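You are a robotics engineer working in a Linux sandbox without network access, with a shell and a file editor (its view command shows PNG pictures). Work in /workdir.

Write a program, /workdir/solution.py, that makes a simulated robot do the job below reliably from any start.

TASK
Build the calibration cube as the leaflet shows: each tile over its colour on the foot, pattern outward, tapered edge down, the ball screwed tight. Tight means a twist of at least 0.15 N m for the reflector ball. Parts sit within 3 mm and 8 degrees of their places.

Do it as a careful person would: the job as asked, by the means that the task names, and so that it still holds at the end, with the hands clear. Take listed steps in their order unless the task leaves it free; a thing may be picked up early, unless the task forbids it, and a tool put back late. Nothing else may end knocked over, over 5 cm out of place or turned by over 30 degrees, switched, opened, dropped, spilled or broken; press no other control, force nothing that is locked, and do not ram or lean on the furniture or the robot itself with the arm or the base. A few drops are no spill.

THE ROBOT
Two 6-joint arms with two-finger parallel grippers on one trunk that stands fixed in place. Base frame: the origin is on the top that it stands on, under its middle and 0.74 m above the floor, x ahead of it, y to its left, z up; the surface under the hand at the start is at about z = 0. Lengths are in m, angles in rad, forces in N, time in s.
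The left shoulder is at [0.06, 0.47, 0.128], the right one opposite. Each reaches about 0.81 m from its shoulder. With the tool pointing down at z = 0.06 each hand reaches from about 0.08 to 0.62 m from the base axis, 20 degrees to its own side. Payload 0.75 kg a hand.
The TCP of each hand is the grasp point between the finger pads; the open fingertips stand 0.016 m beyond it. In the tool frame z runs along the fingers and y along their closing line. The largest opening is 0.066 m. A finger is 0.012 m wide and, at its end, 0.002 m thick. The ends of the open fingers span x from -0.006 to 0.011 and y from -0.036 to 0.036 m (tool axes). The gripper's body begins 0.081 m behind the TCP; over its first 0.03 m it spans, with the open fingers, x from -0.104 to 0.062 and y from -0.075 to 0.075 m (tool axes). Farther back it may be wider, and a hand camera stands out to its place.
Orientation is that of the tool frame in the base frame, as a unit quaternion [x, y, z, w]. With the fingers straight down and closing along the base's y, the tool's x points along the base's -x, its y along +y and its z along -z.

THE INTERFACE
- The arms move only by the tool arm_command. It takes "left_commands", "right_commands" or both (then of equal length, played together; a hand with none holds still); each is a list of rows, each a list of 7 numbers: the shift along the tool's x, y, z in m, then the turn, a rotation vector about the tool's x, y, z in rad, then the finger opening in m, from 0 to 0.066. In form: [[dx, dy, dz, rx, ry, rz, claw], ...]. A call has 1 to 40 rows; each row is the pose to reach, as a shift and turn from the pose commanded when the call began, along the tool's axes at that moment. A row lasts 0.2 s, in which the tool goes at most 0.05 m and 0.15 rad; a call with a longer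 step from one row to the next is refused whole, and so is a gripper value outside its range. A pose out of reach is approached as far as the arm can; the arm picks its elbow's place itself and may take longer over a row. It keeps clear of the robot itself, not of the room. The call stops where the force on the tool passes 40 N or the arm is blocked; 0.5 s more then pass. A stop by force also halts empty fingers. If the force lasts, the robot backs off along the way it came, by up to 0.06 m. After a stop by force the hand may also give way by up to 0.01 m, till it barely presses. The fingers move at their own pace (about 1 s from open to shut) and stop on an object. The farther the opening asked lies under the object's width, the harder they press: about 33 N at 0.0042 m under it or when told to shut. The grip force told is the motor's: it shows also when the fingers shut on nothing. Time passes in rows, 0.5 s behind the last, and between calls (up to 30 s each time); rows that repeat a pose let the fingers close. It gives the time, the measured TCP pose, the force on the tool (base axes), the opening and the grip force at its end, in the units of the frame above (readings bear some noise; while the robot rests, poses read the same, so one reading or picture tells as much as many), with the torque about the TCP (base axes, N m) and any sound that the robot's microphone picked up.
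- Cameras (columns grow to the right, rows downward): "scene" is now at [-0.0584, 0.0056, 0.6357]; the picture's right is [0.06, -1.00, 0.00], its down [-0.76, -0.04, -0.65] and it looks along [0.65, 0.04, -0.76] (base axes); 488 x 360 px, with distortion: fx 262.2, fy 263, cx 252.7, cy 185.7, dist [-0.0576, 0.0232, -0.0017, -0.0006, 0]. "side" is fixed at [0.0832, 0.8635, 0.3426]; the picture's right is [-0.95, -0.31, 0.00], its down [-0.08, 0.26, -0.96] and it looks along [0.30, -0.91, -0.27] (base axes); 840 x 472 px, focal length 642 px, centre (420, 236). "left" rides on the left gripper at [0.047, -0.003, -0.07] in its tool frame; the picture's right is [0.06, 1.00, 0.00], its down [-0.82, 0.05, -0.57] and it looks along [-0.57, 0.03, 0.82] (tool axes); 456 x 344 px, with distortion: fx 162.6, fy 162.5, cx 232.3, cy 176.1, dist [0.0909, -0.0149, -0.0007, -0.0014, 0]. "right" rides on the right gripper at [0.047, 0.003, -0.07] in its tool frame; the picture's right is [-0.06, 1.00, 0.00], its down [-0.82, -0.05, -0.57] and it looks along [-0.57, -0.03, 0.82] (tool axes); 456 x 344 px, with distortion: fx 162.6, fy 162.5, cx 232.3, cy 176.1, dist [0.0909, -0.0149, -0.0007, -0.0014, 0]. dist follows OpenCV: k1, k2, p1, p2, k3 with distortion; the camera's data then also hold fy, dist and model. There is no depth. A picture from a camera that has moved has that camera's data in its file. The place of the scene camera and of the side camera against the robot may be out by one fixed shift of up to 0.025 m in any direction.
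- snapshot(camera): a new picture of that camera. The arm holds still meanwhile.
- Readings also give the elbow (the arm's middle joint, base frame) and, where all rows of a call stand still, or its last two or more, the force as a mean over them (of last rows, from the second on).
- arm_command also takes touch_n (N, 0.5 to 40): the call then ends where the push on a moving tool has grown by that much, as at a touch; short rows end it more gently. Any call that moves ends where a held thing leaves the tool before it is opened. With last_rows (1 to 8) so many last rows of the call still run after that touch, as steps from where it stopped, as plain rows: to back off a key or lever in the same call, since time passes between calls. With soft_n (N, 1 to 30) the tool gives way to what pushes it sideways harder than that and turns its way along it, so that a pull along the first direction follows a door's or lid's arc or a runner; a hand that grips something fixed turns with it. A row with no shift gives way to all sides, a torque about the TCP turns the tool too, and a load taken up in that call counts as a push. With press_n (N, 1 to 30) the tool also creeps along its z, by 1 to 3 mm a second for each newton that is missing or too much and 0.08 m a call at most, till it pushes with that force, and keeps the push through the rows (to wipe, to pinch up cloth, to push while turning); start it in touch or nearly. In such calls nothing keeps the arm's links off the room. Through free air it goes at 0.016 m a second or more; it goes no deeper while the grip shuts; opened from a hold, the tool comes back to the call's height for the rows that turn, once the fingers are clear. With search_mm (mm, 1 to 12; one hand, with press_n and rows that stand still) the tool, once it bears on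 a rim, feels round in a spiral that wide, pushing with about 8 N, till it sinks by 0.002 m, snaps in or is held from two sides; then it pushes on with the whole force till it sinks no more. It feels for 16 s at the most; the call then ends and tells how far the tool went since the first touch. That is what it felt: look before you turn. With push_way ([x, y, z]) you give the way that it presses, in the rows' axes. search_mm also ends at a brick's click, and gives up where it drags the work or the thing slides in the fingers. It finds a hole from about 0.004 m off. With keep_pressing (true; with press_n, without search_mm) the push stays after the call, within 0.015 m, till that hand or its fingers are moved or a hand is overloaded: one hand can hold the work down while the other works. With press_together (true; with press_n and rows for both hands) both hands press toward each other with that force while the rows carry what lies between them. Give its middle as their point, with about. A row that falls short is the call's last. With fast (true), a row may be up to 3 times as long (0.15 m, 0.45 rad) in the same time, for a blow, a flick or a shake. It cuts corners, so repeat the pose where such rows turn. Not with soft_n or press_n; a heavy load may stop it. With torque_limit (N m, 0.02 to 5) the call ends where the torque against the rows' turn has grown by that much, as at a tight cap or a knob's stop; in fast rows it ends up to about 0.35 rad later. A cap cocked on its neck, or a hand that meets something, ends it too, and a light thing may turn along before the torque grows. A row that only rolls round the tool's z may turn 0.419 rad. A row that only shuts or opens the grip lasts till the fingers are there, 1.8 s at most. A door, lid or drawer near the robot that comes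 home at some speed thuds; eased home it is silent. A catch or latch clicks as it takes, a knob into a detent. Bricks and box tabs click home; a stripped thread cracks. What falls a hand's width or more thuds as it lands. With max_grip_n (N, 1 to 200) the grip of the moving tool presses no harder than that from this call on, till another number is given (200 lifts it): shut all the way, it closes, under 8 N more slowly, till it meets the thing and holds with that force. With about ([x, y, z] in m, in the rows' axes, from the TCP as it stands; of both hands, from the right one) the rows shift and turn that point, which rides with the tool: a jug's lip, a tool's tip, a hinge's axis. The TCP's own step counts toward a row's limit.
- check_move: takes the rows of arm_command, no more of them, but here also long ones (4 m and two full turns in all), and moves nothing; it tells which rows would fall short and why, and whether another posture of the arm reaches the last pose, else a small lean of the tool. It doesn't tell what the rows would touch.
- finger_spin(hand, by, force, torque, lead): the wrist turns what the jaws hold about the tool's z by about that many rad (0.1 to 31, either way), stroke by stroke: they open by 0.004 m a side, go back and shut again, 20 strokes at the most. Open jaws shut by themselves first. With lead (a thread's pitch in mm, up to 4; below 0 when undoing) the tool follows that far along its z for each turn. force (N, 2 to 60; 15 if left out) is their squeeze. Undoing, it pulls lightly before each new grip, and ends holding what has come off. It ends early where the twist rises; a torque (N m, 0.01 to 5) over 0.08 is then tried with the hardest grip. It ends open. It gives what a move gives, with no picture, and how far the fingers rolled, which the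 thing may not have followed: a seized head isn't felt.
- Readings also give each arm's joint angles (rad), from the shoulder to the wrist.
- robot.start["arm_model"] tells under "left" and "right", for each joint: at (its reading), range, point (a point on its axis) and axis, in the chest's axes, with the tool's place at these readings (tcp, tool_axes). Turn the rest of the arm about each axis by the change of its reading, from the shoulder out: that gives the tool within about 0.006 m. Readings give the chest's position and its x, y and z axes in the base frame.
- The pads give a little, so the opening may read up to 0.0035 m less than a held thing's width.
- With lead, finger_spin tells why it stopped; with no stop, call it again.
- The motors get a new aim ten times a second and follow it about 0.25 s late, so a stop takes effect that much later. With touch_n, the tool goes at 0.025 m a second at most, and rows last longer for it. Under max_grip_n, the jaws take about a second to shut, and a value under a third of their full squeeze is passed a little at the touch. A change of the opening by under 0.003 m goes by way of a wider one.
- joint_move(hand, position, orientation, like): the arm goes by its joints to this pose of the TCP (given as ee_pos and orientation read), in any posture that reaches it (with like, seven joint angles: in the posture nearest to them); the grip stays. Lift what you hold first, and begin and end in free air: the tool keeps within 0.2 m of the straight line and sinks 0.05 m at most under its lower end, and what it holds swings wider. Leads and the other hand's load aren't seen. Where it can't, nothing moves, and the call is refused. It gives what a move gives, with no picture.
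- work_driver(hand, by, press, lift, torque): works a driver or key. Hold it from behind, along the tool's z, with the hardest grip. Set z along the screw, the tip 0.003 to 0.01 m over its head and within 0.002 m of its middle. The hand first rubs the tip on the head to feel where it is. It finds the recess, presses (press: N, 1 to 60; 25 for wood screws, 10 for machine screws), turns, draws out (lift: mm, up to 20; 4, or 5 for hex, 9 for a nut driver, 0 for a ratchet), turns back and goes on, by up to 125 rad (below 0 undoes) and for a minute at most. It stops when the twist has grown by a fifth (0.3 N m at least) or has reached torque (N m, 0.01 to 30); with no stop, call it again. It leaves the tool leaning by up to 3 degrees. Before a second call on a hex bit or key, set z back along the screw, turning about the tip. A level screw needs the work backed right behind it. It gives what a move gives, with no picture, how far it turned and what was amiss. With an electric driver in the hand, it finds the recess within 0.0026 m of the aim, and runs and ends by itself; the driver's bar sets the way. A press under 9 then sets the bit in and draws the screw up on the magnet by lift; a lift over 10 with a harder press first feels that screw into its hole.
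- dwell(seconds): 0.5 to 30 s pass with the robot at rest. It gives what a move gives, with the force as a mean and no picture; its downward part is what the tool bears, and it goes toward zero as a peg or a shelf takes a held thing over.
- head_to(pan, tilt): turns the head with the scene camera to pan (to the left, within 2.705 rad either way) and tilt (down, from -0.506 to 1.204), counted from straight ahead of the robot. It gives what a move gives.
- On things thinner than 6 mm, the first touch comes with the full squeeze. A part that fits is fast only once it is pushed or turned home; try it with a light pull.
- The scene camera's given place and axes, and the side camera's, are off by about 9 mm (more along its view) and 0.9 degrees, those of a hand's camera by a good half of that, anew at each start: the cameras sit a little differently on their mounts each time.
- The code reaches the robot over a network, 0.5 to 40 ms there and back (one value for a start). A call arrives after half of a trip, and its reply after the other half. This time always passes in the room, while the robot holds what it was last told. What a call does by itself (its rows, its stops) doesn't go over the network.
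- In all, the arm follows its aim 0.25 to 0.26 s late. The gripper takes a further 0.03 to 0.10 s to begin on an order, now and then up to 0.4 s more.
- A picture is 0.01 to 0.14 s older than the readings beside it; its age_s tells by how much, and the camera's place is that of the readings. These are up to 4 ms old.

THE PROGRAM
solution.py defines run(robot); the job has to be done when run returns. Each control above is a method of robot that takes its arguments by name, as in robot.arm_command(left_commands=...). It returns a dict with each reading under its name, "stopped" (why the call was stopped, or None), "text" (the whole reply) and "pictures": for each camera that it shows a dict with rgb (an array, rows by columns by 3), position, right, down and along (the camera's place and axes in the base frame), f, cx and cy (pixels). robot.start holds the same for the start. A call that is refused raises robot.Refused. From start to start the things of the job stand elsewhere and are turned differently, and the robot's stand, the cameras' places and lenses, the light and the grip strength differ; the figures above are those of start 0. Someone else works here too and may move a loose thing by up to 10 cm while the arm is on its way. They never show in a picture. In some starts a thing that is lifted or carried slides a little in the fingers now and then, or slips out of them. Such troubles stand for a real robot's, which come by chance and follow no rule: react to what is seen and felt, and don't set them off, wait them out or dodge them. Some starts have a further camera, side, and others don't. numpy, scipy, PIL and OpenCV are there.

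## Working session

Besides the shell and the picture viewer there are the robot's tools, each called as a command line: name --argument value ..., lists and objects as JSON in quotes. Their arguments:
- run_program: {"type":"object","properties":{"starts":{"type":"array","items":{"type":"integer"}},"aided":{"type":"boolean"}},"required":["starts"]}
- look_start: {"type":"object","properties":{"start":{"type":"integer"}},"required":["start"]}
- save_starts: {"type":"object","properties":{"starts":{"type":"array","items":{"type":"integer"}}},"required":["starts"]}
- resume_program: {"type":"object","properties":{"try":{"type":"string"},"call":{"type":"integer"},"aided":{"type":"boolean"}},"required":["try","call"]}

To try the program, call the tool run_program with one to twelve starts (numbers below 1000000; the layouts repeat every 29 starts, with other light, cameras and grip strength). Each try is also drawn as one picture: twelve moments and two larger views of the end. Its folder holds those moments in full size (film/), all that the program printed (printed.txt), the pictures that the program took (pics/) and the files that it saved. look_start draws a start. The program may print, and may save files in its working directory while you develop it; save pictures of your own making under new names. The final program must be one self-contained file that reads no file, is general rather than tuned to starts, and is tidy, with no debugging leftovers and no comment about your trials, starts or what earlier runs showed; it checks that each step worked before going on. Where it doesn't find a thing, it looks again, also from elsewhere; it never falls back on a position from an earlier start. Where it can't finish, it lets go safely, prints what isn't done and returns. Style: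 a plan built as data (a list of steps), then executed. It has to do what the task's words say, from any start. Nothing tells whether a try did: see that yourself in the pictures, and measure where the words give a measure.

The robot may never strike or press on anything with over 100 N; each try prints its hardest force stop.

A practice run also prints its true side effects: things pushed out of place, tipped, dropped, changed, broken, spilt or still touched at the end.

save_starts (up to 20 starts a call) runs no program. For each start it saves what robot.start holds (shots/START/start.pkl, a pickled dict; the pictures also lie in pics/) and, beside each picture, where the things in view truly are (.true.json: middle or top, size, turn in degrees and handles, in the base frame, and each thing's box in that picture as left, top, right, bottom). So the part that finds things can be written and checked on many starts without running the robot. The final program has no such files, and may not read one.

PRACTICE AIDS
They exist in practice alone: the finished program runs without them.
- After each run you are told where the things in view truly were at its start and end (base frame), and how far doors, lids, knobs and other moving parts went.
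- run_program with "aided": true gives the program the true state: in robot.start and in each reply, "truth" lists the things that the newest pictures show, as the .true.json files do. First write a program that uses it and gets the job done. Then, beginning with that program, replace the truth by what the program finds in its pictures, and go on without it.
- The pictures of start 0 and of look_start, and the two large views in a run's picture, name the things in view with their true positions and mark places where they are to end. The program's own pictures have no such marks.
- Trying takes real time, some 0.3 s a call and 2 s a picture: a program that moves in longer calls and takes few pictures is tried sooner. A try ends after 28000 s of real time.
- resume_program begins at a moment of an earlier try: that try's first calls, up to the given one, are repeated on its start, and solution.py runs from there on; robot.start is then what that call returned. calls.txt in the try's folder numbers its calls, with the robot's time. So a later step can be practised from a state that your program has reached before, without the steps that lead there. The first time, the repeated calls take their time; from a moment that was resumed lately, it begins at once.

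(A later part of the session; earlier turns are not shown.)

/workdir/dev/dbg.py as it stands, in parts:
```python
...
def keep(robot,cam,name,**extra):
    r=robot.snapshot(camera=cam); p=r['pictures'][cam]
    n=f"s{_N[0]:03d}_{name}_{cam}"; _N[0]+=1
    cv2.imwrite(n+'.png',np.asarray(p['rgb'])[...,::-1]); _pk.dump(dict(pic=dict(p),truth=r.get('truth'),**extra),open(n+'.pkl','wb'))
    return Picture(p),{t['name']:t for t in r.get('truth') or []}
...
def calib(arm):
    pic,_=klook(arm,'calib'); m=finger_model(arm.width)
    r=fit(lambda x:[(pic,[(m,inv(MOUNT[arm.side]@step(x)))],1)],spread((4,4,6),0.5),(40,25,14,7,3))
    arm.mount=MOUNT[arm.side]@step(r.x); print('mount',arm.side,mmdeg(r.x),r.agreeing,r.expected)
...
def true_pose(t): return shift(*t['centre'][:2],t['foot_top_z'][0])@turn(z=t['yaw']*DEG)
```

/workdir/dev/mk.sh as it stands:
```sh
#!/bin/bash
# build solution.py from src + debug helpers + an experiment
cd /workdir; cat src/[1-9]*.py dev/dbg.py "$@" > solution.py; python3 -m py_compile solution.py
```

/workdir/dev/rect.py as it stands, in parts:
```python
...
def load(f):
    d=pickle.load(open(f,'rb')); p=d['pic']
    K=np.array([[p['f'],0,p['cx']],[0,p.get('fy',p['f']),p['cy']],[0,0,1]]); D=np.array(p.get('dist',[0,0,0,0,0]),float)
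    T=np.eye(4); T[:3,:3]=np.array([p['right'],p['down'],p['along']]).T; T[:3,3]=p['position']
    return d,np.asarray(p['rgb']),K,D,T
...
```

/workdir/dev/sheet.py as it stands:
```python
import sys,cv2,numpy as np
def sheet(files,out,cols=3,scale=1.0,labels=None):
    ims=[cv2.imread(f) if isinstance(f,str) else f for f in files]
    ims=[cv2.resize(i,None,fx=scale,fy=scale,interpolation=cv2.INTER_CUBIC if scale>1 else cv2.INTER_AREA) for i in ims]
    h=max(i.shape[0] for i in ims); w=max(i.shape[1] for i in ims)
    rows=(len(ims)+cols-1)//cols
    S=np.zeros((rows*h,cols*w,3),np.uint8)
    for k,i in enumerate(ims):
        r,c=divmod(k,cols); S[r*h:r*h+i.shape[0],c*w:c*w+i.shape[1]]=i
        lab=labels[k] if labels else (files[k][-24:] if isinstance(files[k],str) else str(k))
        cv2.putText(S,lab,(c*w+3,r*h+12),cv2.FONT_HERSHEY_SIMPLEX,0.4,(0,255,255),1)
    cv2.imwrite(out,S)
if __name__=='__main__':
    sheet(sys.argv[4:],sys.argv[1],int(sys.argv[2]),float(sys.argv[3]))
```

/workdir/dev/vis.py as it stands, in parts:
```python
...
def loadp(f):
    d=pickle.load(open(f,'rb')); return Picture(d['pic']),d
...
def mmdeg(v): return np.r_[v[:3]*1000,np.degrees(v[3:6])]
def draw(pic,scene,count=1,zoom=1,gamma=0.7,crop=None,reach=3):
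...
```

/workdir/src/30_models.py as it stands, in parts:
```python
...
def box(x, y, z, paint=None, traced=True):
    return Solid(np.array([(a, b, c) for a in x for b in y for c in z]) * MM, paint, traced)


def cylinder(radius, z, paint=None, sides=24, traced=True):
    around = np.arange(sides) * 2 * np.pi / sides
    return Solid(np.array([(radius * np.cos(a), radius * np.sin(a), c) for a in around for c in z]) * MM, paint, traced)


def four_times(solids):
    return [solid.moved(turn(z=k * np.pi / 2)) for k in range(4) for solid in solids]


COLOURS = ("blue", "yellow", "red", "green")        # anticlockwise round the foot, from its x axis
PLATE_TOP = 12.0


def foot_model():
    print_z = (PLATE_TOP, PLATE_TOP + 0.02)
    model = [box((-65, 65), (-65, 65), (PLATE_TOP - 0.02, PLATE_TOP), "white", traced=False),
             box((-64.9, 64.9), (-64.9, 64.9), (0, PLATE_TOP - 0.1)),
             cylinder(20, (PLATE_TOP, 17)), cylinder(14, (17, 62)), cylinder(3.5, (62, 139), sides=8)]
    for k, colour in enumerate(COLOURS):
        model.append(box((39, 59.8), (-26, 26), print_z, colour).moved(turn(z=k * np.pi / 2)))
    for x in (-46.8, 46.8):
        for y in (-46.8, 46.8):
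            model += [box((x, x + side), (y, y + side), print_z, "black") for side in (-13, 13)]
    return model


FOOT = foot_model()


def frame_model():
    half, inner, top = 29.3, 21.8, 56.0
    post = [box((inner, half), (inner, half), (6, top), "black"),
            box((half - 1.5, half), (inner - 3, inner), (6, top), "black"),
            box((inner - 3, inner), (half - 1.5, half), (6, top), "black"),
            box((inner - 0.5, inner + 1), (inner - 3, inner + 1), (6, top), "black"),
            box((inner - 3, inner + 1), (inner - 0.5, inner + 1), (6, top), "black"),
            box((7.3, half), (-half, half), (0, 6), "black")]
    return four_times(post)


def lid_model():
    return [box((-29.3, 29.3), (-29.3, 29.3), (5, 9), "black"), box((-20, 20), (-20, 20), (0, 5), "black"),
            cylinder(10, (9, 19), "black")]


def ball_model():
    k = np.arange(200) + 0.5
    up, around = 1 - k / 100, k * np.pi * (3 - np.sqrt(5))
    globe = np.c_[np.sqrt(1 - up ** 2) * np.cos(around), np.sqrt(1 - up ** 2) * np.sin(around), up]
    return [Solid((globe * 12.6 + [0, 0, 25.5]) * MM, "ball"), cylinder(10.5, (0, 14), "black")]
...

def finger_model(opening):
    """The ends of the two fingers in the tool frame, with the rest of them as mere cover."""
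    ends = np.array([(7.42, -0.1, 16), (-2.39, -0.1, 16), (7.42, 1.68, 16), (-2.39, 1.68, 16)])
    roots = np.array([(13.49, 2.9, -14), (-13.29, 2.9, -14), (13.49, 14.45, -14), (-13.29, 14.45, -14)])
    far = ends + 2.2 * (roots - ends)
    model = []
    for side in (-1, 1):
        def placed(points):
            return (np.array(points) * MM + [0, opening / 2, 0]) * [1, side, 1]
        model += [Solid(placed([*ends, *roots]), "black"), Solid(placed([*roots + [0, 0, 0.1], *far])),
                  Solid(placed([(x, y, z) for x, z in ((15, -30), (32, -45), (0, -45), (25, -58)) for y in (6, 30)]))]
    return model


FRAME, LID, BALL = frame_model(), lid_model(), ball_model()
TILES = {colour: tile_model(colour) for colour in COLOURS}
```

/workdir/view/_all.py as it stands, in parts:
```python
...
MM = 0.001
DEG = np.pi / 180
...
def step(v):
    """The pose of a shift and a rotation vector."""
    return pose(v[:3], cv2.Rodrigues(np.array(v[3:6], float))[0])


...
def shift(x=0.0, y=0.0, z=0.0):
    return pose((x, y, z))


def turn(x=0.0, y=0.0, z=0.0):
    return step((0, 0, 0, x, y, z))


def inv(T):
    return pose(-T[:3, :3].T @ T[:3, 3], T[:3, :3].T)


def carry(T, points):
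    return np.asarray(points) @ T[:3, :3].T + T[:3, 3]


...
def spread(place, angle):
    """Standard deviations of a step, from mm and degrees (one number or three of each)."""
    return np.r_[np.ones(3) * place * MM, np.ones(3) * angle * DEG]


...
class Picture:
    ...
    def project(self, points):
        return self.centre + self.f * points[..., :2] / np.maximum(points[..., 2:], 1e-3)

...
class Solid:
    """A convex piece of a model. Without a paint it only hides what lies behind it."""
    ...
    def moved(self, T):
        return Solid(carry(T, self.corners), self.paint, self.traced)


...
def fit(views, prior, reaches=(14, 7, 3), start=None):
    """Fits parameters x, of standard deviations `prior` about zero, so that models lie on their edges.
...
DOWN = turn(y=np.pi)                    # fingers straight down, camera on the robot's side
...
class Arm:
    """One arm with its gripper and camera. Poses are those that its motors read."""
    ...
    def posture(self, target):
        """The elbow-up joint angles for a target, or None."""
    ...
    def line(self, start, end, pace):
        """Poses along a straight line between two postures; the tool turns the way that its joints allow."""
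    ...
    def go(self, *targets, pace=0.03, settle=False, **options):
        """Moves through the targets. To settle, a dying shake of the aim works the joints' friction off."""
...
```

View /workdir/view/c.png

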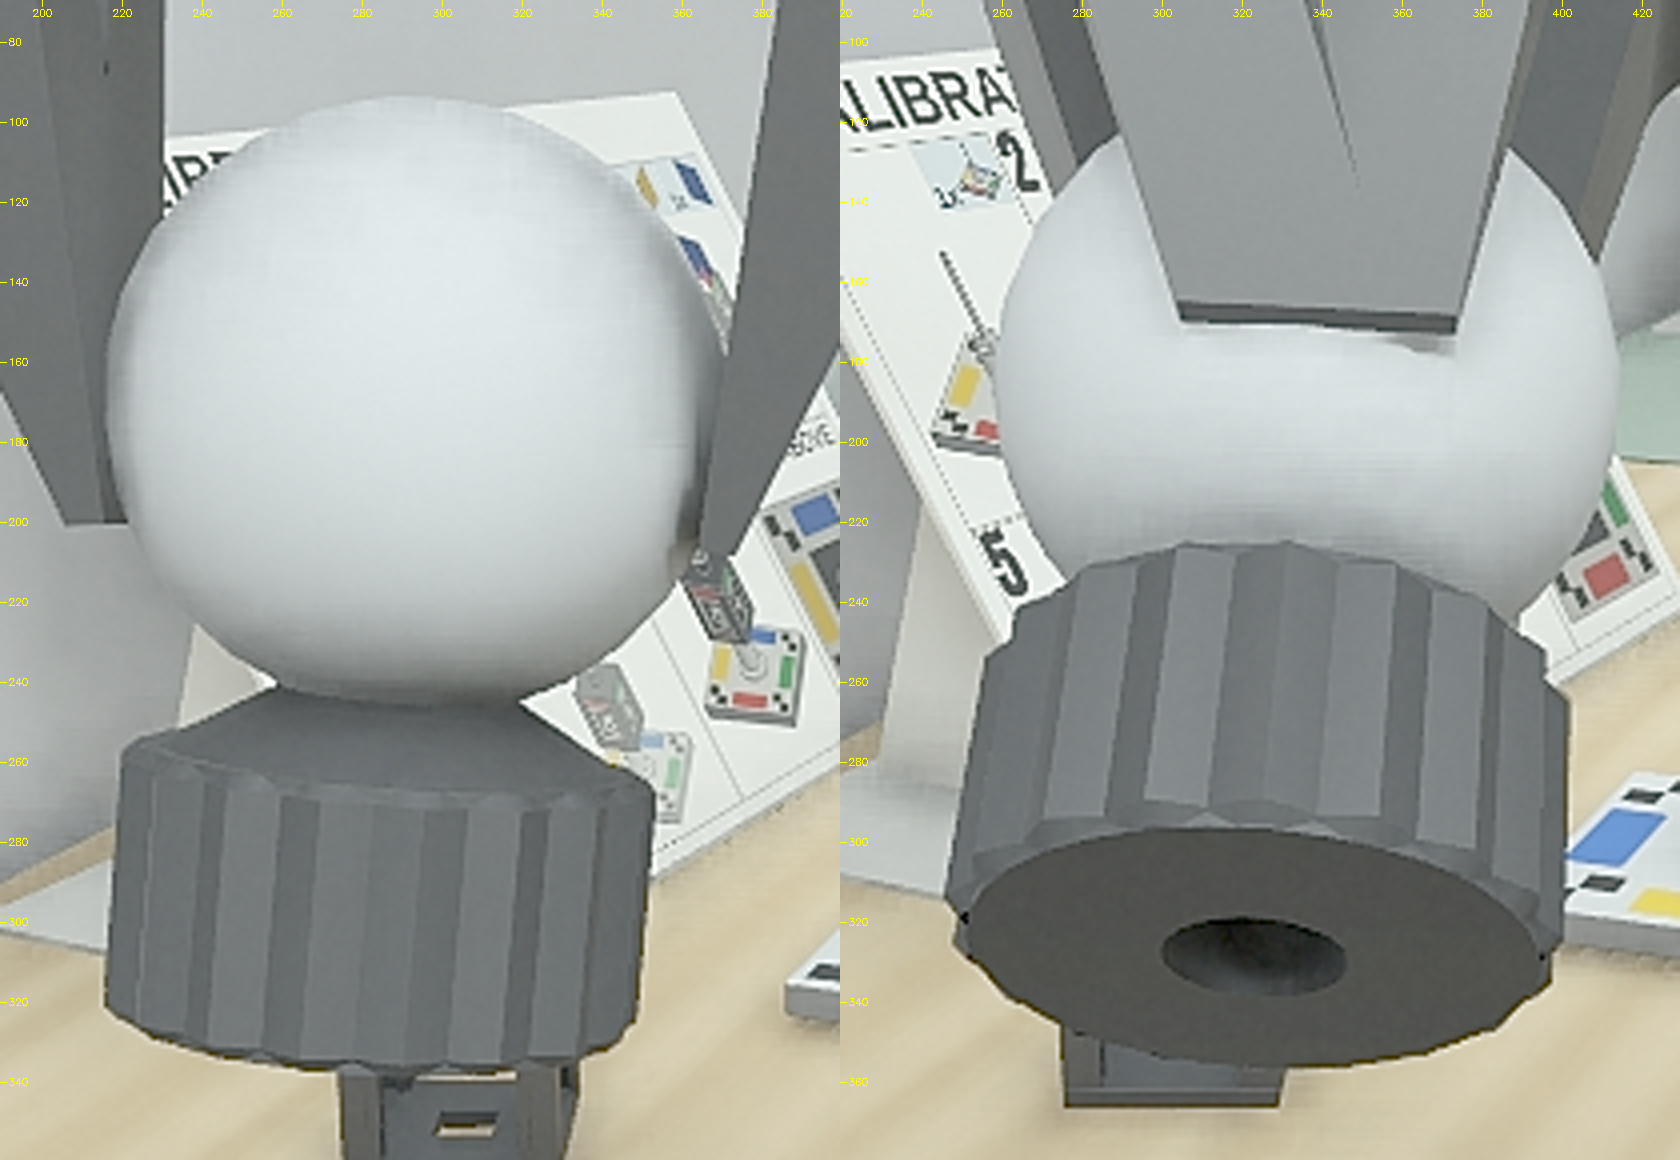

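```bash
cd /workdir && python3 - <<'E'
s=open('src/30_models.py').read()
a=s.index('COLOURS = (');b=s.index('def finger_model')
new='''COLOURS = ("blue", "yellow", "red", "green")        # anticlockwise round the foot, from its x axis


def foot_model():
    top, ink = 14, (14, 14.02)
    model = [box((-65, 65), (-65, 65), (top - 0.02, top), "white", traced=False),
             box((-64.9, 64.9), (-64.9, 64.9), (0, top - 0.1)), cylinder(20, (top, 19)), cylinder(14, (19, 60)),
             box((-8, 8), (-8, 8), (60, 69)), cylinder(3.3, (69, 139), sides=8)]
    for k, colour in enumerate(COLOURS):
        model.append(box((39, 59.8), (-26, 26), ink, colour).moved(turn(z=k * np.pi / 2)))
    for x in (-46.8, 46.8):
        for y in (-46.8, 46.8):
            model += [box((x, x + side), (y, y + side), ink, "black") for side in (-13, 13)]
    return model


def frame_model():
    posts = [((22.1, 29.3), (22.1, 29.3)), ((27.3, 29.3), (18.6, 22.1)), ((18.6, 22.1), (27.3, 29.3)),
             ((20.7, 22.7), (18.6, 22.1)), ((18.6, 22.1), (20.7, 22.7))]
    return four_times([box(x, y, (6, 56), "black") for x, y in posts] + [box((8.4, 29.3), (-29.3, 29.3), (0, 6), "black")])


def lid_model():
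    return [box((-29.3, 29.3), (-29.3, 29.3), (4, 9), "black"), box((-19.7, 19.7), (-19.7, 19.7), (0, 4), "black"),
            cylinder(11, (9, 19), "black")]


def ball_model():
    k = np.arange(200) + 0.5
    up, around = 1 - k / 100, k * np.pi * (3 - np.sqrt(5))
    globe = np.c_[np.sqrt(1 - up ** 2) * np.cos(around), np.sqrt(1 - up ** 2) * np.sin(around), up]
    nut = np.vstack([cylinder(10.9, (0.4, 11)).corners, cylinder(5, (0, 14)).corners])
    return [Solid((globe * 12.6 + [0, 0, 25.5]) * MM, "ball"), Solid(nut, "black")]


def tile_model(colour):
    """A tile standing on its tapered edge, with its pattern toward +x."""
    body = np.vstack([box((-2, 2), (-21.5, 21.5), (2.3, 50)).corners, box((-0.8, 0.8), (-20.4, 20.4), (0, 1)).corners])
    return [Solid(body, colour), box((2, 2.02), (-18.1, 18.1), (3.4, 39.6), "white"),
            box((2.02, 2.04), (-14.8, 14.8), (6.7, 36.3), "black"), box((2.04, 2.06), (-10.5, 10.5), (11, 32))]


'''
s=s[:a]+new+s[b:]
s=s.replace('FRAME, LID, BALL = frame_model(), lid_model(), ball_model()','FOOT, FRAME, LID, BALL = foot_model(), frame_model(), lid_model(), ball_model()\nHOLDER = [box((side * 2.3, side * 22), (-135, 135), (0, 18), "holder", traced=False) for side in (-1, 1)]')
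open('src/30_models.py','w').write(s)
E
cat > dev/m_tile.py <<'E'
import sys; sys.path.insert(0,'dev')
from vis import *
ims=[]
Hd=shift(.228,-.343,0)@turn(z=(-74-90)*DEG)
for f,c,y in [('s008_green','green',-99),('s009_green','green',-99),('s010_green','green',-99),('s011_pre','green',-99),('s012_shut','green',-99),('s021_red','red',33),('s022_red','red',33),('s023_red','red',33),('s024_pre','red',33),('s025_shut','red',33)]:
    pic,d=loadp(f'runs/008_start1/{f}_right.pkl'); C=inv(d['tool']@d['mount']); fm=(finger_model(d['width']),inv(d['mount']))
    T=Hd@shift(0,y*MM,0.006)@step(np.array([-9,6,0,1*17.4,4*17.4,1.7*17.4])*MM if c=='green' else np.array([-3,7,0,2*17.4,4*17.4,2*17.4])*MM)
    sc=lambda x:[(TILES[c],C@T@step(x)),fm,(HOLDER,C@T@step(x)@shift(0,-y*MM,-.006))]
    r=fit(lambda x:[(pic,sc(x),1)],spread(8,2),(25,14,7,3))
    print(f,mmdeg(r.x),r.agreeing,r.expected,round(r.rms,2),mmdeg(r.error),'top in tool',carry(inv(d['tool'])@T@step(r.x),(0,0,.05))*1000)
    ims.append(draw(pic,sc(r.x),1,zoom=2,crop=True))
sheet(ims,'view/a.png',5)
E
python3 dev/m_tile.py
```

```text
s008_green [-2.283  1.732  0.056  1.158 -1.701 -1.166] [37] [41] 0.44 [0.962 0.294 1.267 0.464 1.314 0.607] top in tool [-25.959  -4.383  58.587]
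s009_green [-1.846 -0.214  0.128  0.91  -2.804 -1.295] [118] [122] 0.46 [0.414 0.181 0.664 0.32  0.66  0.305] top in tool [-20.099   2.252  34.907]
s010_green [-0.748 -0.55  -0.045  0.899 -3.733 -1.338] [129] [135] 0.48 [0.269 0.164 0.563 0.296 0.448 0.223] top in tool [ 3.29  -0.041 28.548]
s011_pre [-0.135 -1.469 -0.142  1.135 -3.778 -1.215] [160] [166] 0.45 [0.209 0.115 0.336 0.211 0.336 0.184] top in tool [2.469 0.08  9.426]
s012_shut [-0.106 -1.835 -0.14   0.412 -3.67  -0.825] [147] [157] 0.49 [0.224 0.126 0.353 0.241 0.378 0.199] top in tool [ 2.502 -0.222  9.414]
s021_red [-0.984  2.244 -0.517  0.639 -2.058 -1.112] [38] [40] 0.48 [0.893 0.262 1.174 0.409 1.234 0.571] top in tool [-20.57   -8.149  60.804]
s022_red [-1.57   0.184 -0.905  0.406 -2.564 -1.404] [110] [122] 0.49 [0.424 0.182 0.679 0.327 0.689 0.304] top in tool [-21.475   0.607  34.658]
s023_red [-2.617  0.976 -1.665  1.284 -0.469 -0.416] [34] [41] 0.49 [1.72  1.1   7.686 1.303 1.916 0.256] top in tool [ 1.753 -0.558 29.531]
s024_pre [-0.444  0.583 -3.285 -0.752 -3.27  -0.491] [72] [89] 0.57 [0.302 1.702 2.854 1.692 0.352 0.177] top in tool [-0.579  1.372 12.118]
s025_shut [-1.418 -2.826  2.111  0.011 -0.998  0.09 ] [29] [48] 0.42 [0.831 2.222 1.822 1.857 0.825 0.233] top in tool [3.553 0.334 6.54 ]
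```

View /workdir/view/a.png

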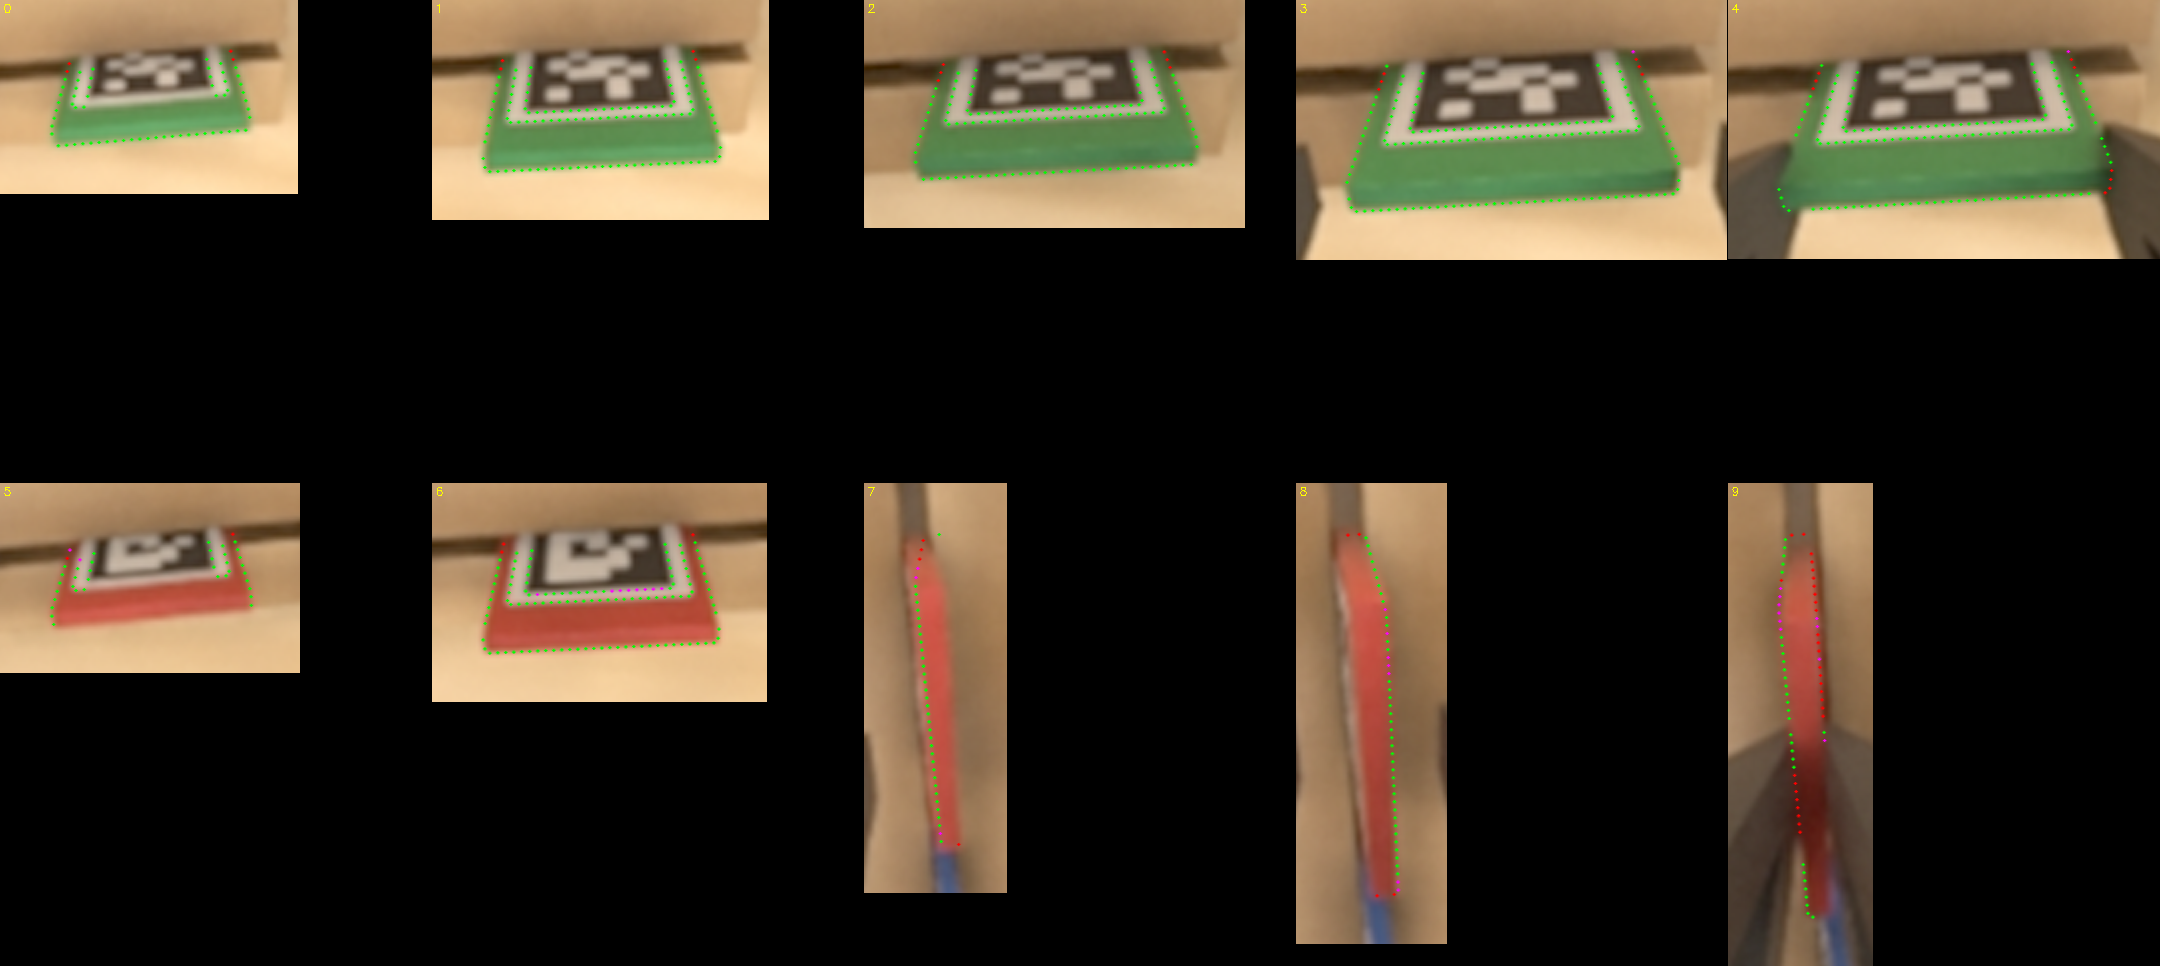

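```bash
cd /workdir && python3 - <<'E'
import sys; sys.path.insert(0,'dev')
from vis import *
ims=[]
for f in ('s024_pre','s025_shut','s032_red_held'):
    pic,d=loadp(f'runs/008_start1/{f}_right.pkl'); z=5
    im=cv2.resize((255*(pic.rgb[...,::-1]/255)**.7).astype(np.uint8),None,fx=z,fy=z,interpolation=cv2.INTER_CUBIC)
    P=lambda p:((pic.project(carry(inv(d['mount']),np.array(p,float)*MM))+.5)*z-.5)
    for top,c in ((10.5,(0,255,0)),(15,(255,0,0))):
        for x,zz in ((24,top),(-19,top),(24,top+48)):
            q=P([(x,-3,zz),(x,3,zz)]).astype(int); cv2.line(im,tuple(q[0]),tuple(q[1]),c,1)
    ims.append(im[170*z:390*z,420*z:500*z])
sheet(ims,'view/a.png',3)
E
```

```text
(no output)
```

View /workdir/view/a.png

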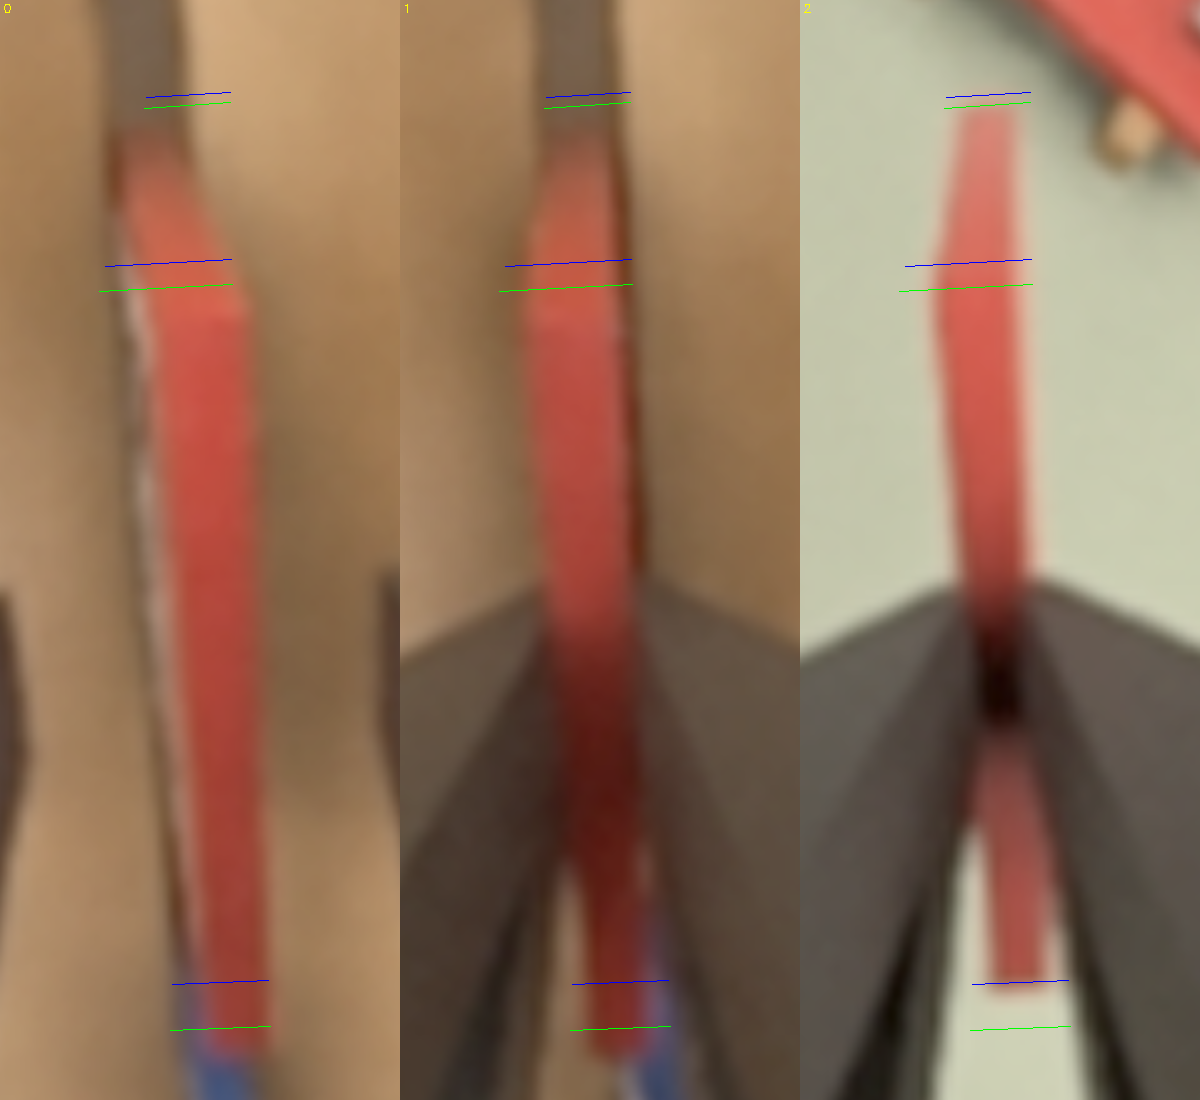

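```bash
cd /workdir && ls runs/004_start0 runs/005_start0 runs/002_start1 | head -100; cat dev/kin0.py | head -40; python3 - <<'E'
import pickle
d=pickle.load(open('/workdir/shots/0/start.pkl','rb')); print(d.keys()); 
import pprint; pprint.pprint(d['arm_model']['right'],width=200)
E
```

```text
runs/002_start1:
pics

runs/004_start0:
calls.txt
film
film.png
pics
printed.txt
s000__scene.pkl
s000__scene.png
s001_foot_left.pkl
s001_foot_left.png
s002_foot_left.pkl
s002_foot_left.png
s003__side.pkl
s003__side.png
s004_foot_left.pkl
s004_foot_left.png
s005_frame_left.pkl
s005_frame_left.png
s006_frame_left.pkl
s006_frame_left.png
s007_frame_left.pkl
s007_frame_left.png
s008_ball_left.pkl
s008_ball_left.png
s009_lid_left.pkl
s009_lid_left.png
s010__side.pkl
s010__side.png
s011_tile_right.pkl
s011_tile_right.png
s012_tile_right.pkl
s012_tile_right.png
s013_tile_right.pkl
s013_tile_right.png
s014_tile_right.pkl
s014_tile_right.png
solution.py

runs/005_start0:
calls.txt
film
film.png
log.pkl
pics
printed.txt
s000_fing66_left.pkl
s000_fing66_left.png
s001_fing66_right.pkl
s001_fing66_right.png
s002_fing45_left.pkl
s002_fing45_left.png
s003_fing45_right.pkl
s003_fing45_right.png
s004_fing25_left.pkl
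s004_fing25_left.png
s005_fing25_right.pkl
s005_fing25_right.png
s006_fing8_left.pkl
s006_fing8_left.png
s007_fing8_right.pkl
s007_fing8_right.png
s008_fing0_left.pkl
s008_fing0_left.png
s009_fing0_right.pkl
s009_fing0_right.png
s010_fric_right.pkl
s010_fric_right.png
s011_fric_right.pkl
s011_fric_right.png
s012_fric_right.pkl
s012_fric_right.png
s013_fric_right.pkl
s013_fric_right.png
s014_fric_right.pkl
s014_fric_right.png
s015_fric_right.pkl
s015_fric_right.png
s016_fric_right.pkl
s016_fric_right.png
s017_fric_right.pkl
s017_fric_right.png
s018_fric_right.pkl
s018_fric_right.png
s019_fric_right.pkl
s019_fric_right.png
s020_fric_right.pkl
s020_fric_right.png
s021_fric_right.pkl
s021_fric_right.png
s022_fric_right.pkl
s022_fric_right.png
s023_fric_right.pkl
s023_fric_right.png
s024_fric_right.pkl
s024_fric_right.png
s025_fric_right.pkl
s025_fric_right.png
import numpy as np
from scipy.spatial.transform import Rotation as Rot
J6=[0,1,3,4,5,6]
class Kin:
    def __init__(s,m,chest):
        s.at=np.array(m['at'])[J6]; s.rng=np.array(m['range'])[J6]
        s.pt=np.array(m['point'])[J6]+chest; s.ax=np.array(m['axis'])[J6]; s.ax/=np.linalg.norm(s.ax,axis=1)[:,None]
        s.T=np.eye(4); s.T[:3,:3]=Rot.from_matrix(np.array(m['tool_axes']).T).as_matrix(); s.T[:3,3]=np.array(m['tcp'])+chest
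    def fk(s,q):
        M=np.eye(4); pts=[];axs=[]
        for p,a,d in zip(s.pt,s.ax,q-s.at):
            pts.append(M[:3,:3]@p+M[:3,3]); axs.append(M[:3,:3]@a)
            S=np.eye(4); S[:3,:3]=Rot.from_rotvec(a*d).as_matrix(); S[:3,3]=p-S[:3,:3]@p; M=M@S
        T=M@s.T; pts=np.array(pts);axs=np.array(axs)
        return T,np.vstack([np.cross(axs,T[:3,3]-pts).T,axs.T])
    def ik(s,T,q):
        q=np.array(q,float)
        for _ in range(50):
            C,J=s.fk(q); e=np.r_[T[:3,3]-C[:3,3],Rot.from_matrix(T[:3,:3]@C[:3,:3].T).as_rotvec()]
            if np.abs(e).max()<1e-7: break
            q+=np.linalg.solve(J.T@J+1e-7*np.eye(6),J.T@e)
        return q
dict_keys(['stopped', 'text', 'clock', 'left_ee_pos', 'left_orientation', 'left_wrist_force', 'left_torque', 'left_width', 'left_gripper_force', 'left_joint angles', 'left_elbow', 'right_ee_pos', 'right_orientation', 'right_wrist_force', 'right_torque', 'right_width', 'right_gripper_force', 'right_joint angles', 'right_elbow', 'chest position', 'chest axes', 'head pan, tilt', 'pictures', 'arm_model'])
{'at': [0.98332, 0.78034, 0.0, 0.39427, 0.00035, 1.98357, 0.97948],
 'axis': [[0.0, 0.0, 1.0], [-0.8323, 0.5543, 0.0], [0.0, 0.0, 0.0], [-0.8323, 0.5543, 0.0], [0.5114, 0.7679, 0.3858], [-0.8324, 0.5542, 0.0004], [-0.0095, -0.0136, -0.9999]],
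 'point': [[0.06, -0.47, -0.048], [0.06, -0.47, 0.0], [0.06, -0.47, 0.0], [0.2005, -0.2591, 0.1713], [0.3027, -0.1055, 0.2485], [0.3539, -0.0287, 0.2871], [0.3529, -0.0302, 0.1823]],
 'range': [[-3.05433, 3.05433], [-1.81514, 1.22173], [0.0, 0.0], [0.03491, 3.10669], [-3.05433, 3.05433], [-1.8326, 2.19911], [-3.05433, 3.05433]],
 'slides': [False, False, False, False, False, False, False],
 'tcp': [0.352, -0.0315, 0.0874],
 'tool_axes': [[-1.0, -0.0031, 0.0087], [-0.0032, 0.9999, -0.0136], [-0.0087, -0.0136, -0.9999]]}
```

```bash
cd /workdir && cat > dev/e_kin.py <<'E'

def run(robot):
    L,R=Arm(robot,'left'),Arm(robot,'right'); TR={t['name']:t for t in robot.start['truth']}
    L.go(shift(0.2,0.35,0.25)@DOWN); R.go(shift(0.2,-0.3,0.25)@DOWN)
    F=true_pose(TR['target foot'])@turn(z=np.pi/2)
    for A,park,s in ((R,shift(0.2,-0.3,0.25),1),(L,shift(0.2,0.35,0.25),-1)):
        calib(A)
        for lean,yaw,z in [(0,0,.24),(0,0,.18),(0,45,.18),(0,90,.18),(0,135,.18),(0,180,.18),(0,90,.18),(0,0,.18),(0,-45,.18),(0,-90,.18),(0,-90,.24),(0,90,.24),(25,90,.24),(25,90,.18),(25,90,.14),(25,90,.11),(25,90,.24)]:
            T=F@shift(z=z)@turn(z=s*yaw*DEG)@turn(y=-lean*DEG)@DOWN
            if A.posture(T) is None: continue
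            A.go(T,settle=True); keep(robot,A.side,'kin',tool=A.tool,width=A.width,mount=A.mount,joints=A.joints,F=F,model=robot.start['arm_model'])
        A.go(park@DOWN)
E
dev/mk.sh dev/e_kin.py
```

```text
(no output)
```

run_program --starts '[1,2,3]' --aided true

```text
start 1: the program ran to its end; ended at 119 s after 51 calls; force stops 0; side effects: none; picture: runs/009_start1/film.png
truly, at the start (base frame, m): cube frame middle [0.342, 0.166, 0.028], turned 143.0 degrees; red marker tile middle [0.239, -0.374, 0.031], turned -75.0 degrees; green marker tile middle [0.204, -0.247, 0.031], turned -75.0 degrees; blue marker tile middle [0.257, -0.437, 0.031], turned -75.0 degrees; yellow marker tile middle [0.222, -0.31, 0.031], turned -75.0 degrees; cube lid middle [0.221, 0.302, 0.009], turned -93.0 degrees; reflector ball middle [0.159, 0.123, 0.019], turned 57.0 degrees; target foot middle [0.238, -0.072, 0.069], turned -90.0 degrees; calibration cube leaflet middle [0.5, -0.126, 0.133], turned -90.0 degrees; tile holder middle [0.23, -0.342, 0.009], turned -75.0 degrees
truly, at the end (base frame, m): cube frame middle [0.342, 0.166, 0.028], turned 143.0 degrees; red marker tile middle [0.239, -0.374, 0.031], turned -75.0 degrees; green marker tile middle [0.204, -0.247, 0.031], turned -75.0 degrees; blue marker tile middle [0.257, -0.437, 0.031], turned -75.0 degrees; yellow marker tile middle [0.222, -0.31, 0.031], turned -75.0 degrees; cube lid middle [0.221, 0.302, 0.009], turned -93.0 degrees; reflector ball middle [0.159, 0.123, 0.019], turned 57.0 degrees; tile holder middle [0.23, -0.342, 0.009], turned -75.0 degrees; target foot middle [0.238, -0.072, 0.069], turned -90.0 degrees; calibration cube leaflet middle [0.5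, -0.126, 0.133], turned -90.0 degrees
mount right [ 1.35  0.6   5.85 -0.19  0.17 -0.21] [131] [133]
mount left [-6.37  3.26 -0.21  0.57 -0.01  0.15] [111] [116]

start 2: the program ran to its end; ended at 171 s after 70 calls; force stops 0; side effects: none; picture: runs/009_start2/film.png
truly, at the start (base frame, m): cube frame middle [0.203, 0.13, 0.028], turned -122.0 degrees; red marker tile middle [0.211, -0.316, 0.031], turned -71.0 degrees; green marker tile middle [0.168, -0.191, 0.031], turned -71.0 degrees; blue marker tile middle [0.232, -0.379, 0.031], turned -71.0 degrees; yellow marker tile middle [0.19, -0.254, 0.031], turned -71.0 degrees; cube lid middle [0.308, 0.211, 0.009], turned -124.0 degrees; reflector ball middle [0.063, 0.215, 0.019], turned -106.0 degrees; calibration cube leaflet middle [0.489, -0.147, 0.133], turned -90.0 degrees; target foot middle [0.238, -0.022, 0.069], turned -90.0 degrees; tile holder middle [0.2, -0.285, 0.009], turned -71.0 degrees
truly, at the end (base frame, m): cube frame middle [0.203, 0.13, 0.028], turned -122.0 degrees; red marker tile middle [0.211, -0.316, 0.031], turned -71.0 degrees; green marker tile middle [0.168, -0.191, 0.031], turned -71.0 degrees; blue marker tile middle [0.232, -0.379, 0.031], turned -71.0 degrees; yellow marker tile middle [0.19, -0.254, 0.031], turned -71.0 degrees; cube lid middle [0.308, 0.211, 0.009], turned -124.0 degrees; reflector ball middle [0.063, 0.215, 0.019], turned -106.0 degrees; tile holder middle [0.2, -0.285, 0.009], turned -71.0 degrees; calibration cube leaflet middle [0.489, -0.147, 0.133], turned -90.0 degrees; target foot middle [0.238, -0.022, 0.069], turned -90.0 degrees
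mount right [ 3.92  1.99 -5.62  0.23 -0.28 -0.36] [110] [110]
mount left [ 1.42 -0.63  4.53  0.18  0.02 -0.26] [114] [130]

start 3: the program ran to its end; ended at 118 s after 51 calls; force stops 0; side effects: none; picture: runs/009_start3/film.png
truly, at the start (base frame, m): cube frame middle [0.243, 0.256, 0.028], turned -70.0 degrees; red marker tile middle [0.233, -0.397, 0.031], turned -116.0 degrees; green marker tile middle [0.291, -0.278, 0.031], turned -116.0 degrees; blue marker tile middle [0.204, -0.456, 0.031], turned -116.0 degrees; yellow marker tile middle [0.262, -0.337, 0.031], turned -116.0 degrees; cube lid middle [0.363, 0.046, 0.009], turned 1.0 degrees; reflector ball middle [0.313, 0.197, 0.019], turned -164.0 degrees; target foot middle [0.288, -0.072, 0.069], turned -90.0 degrees; calibration cube leaflet middle [0.548, -0.083, 0.133], turned -89.0 degrees; tile holder middle [0.248, -0.367, 0.009], turned -116.0 degrees
truly, at the end (base frame, m): cube frame middle [0.243, 0.256, 0.028], turned -70.0 degrees; red marker tile middle [0.233, -0.397, 0.031], turned -116.0 degrees; green marker tile middle [0.291, -0.278, 0.031], turned -116.0 degrees; blue marker tile middle [0.204, -0.456, 0.031], turned -116.0 degrees; yellow marker tile middle [0.262, -0.337, 0.031], turned -116.0 degrees; cube lid middle [0.363, 0.046, 0.009], turned 1.0 degrees; reflector ball middle [0.313, 0.197, 0.019], turned -164.0 degrees; tile holder middle [0.248, -0.367, 0.009], turned -116.0 degrees; target foot middle [0.288, -0.072, 0.069], turned -90.0 degrees; calibration cube leaflet middle [0.548, -0.083, 0.133], turned -89.0 degrees
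mount right [ 1.54 -0.78  8.37 -0.26 -0.12  0.04] [133] [139]
mount left [ 2.3   2.92  0.32 -0.56  0.14  0.37] [117] [119]
```

```bash
ls /workdir/runs
```

```text
002_start1
004_start0
005_start0
005_start4
006_start4
006_start5
006_start7
007_start0
008_start1
009_start1
009_start2
009_start3
```

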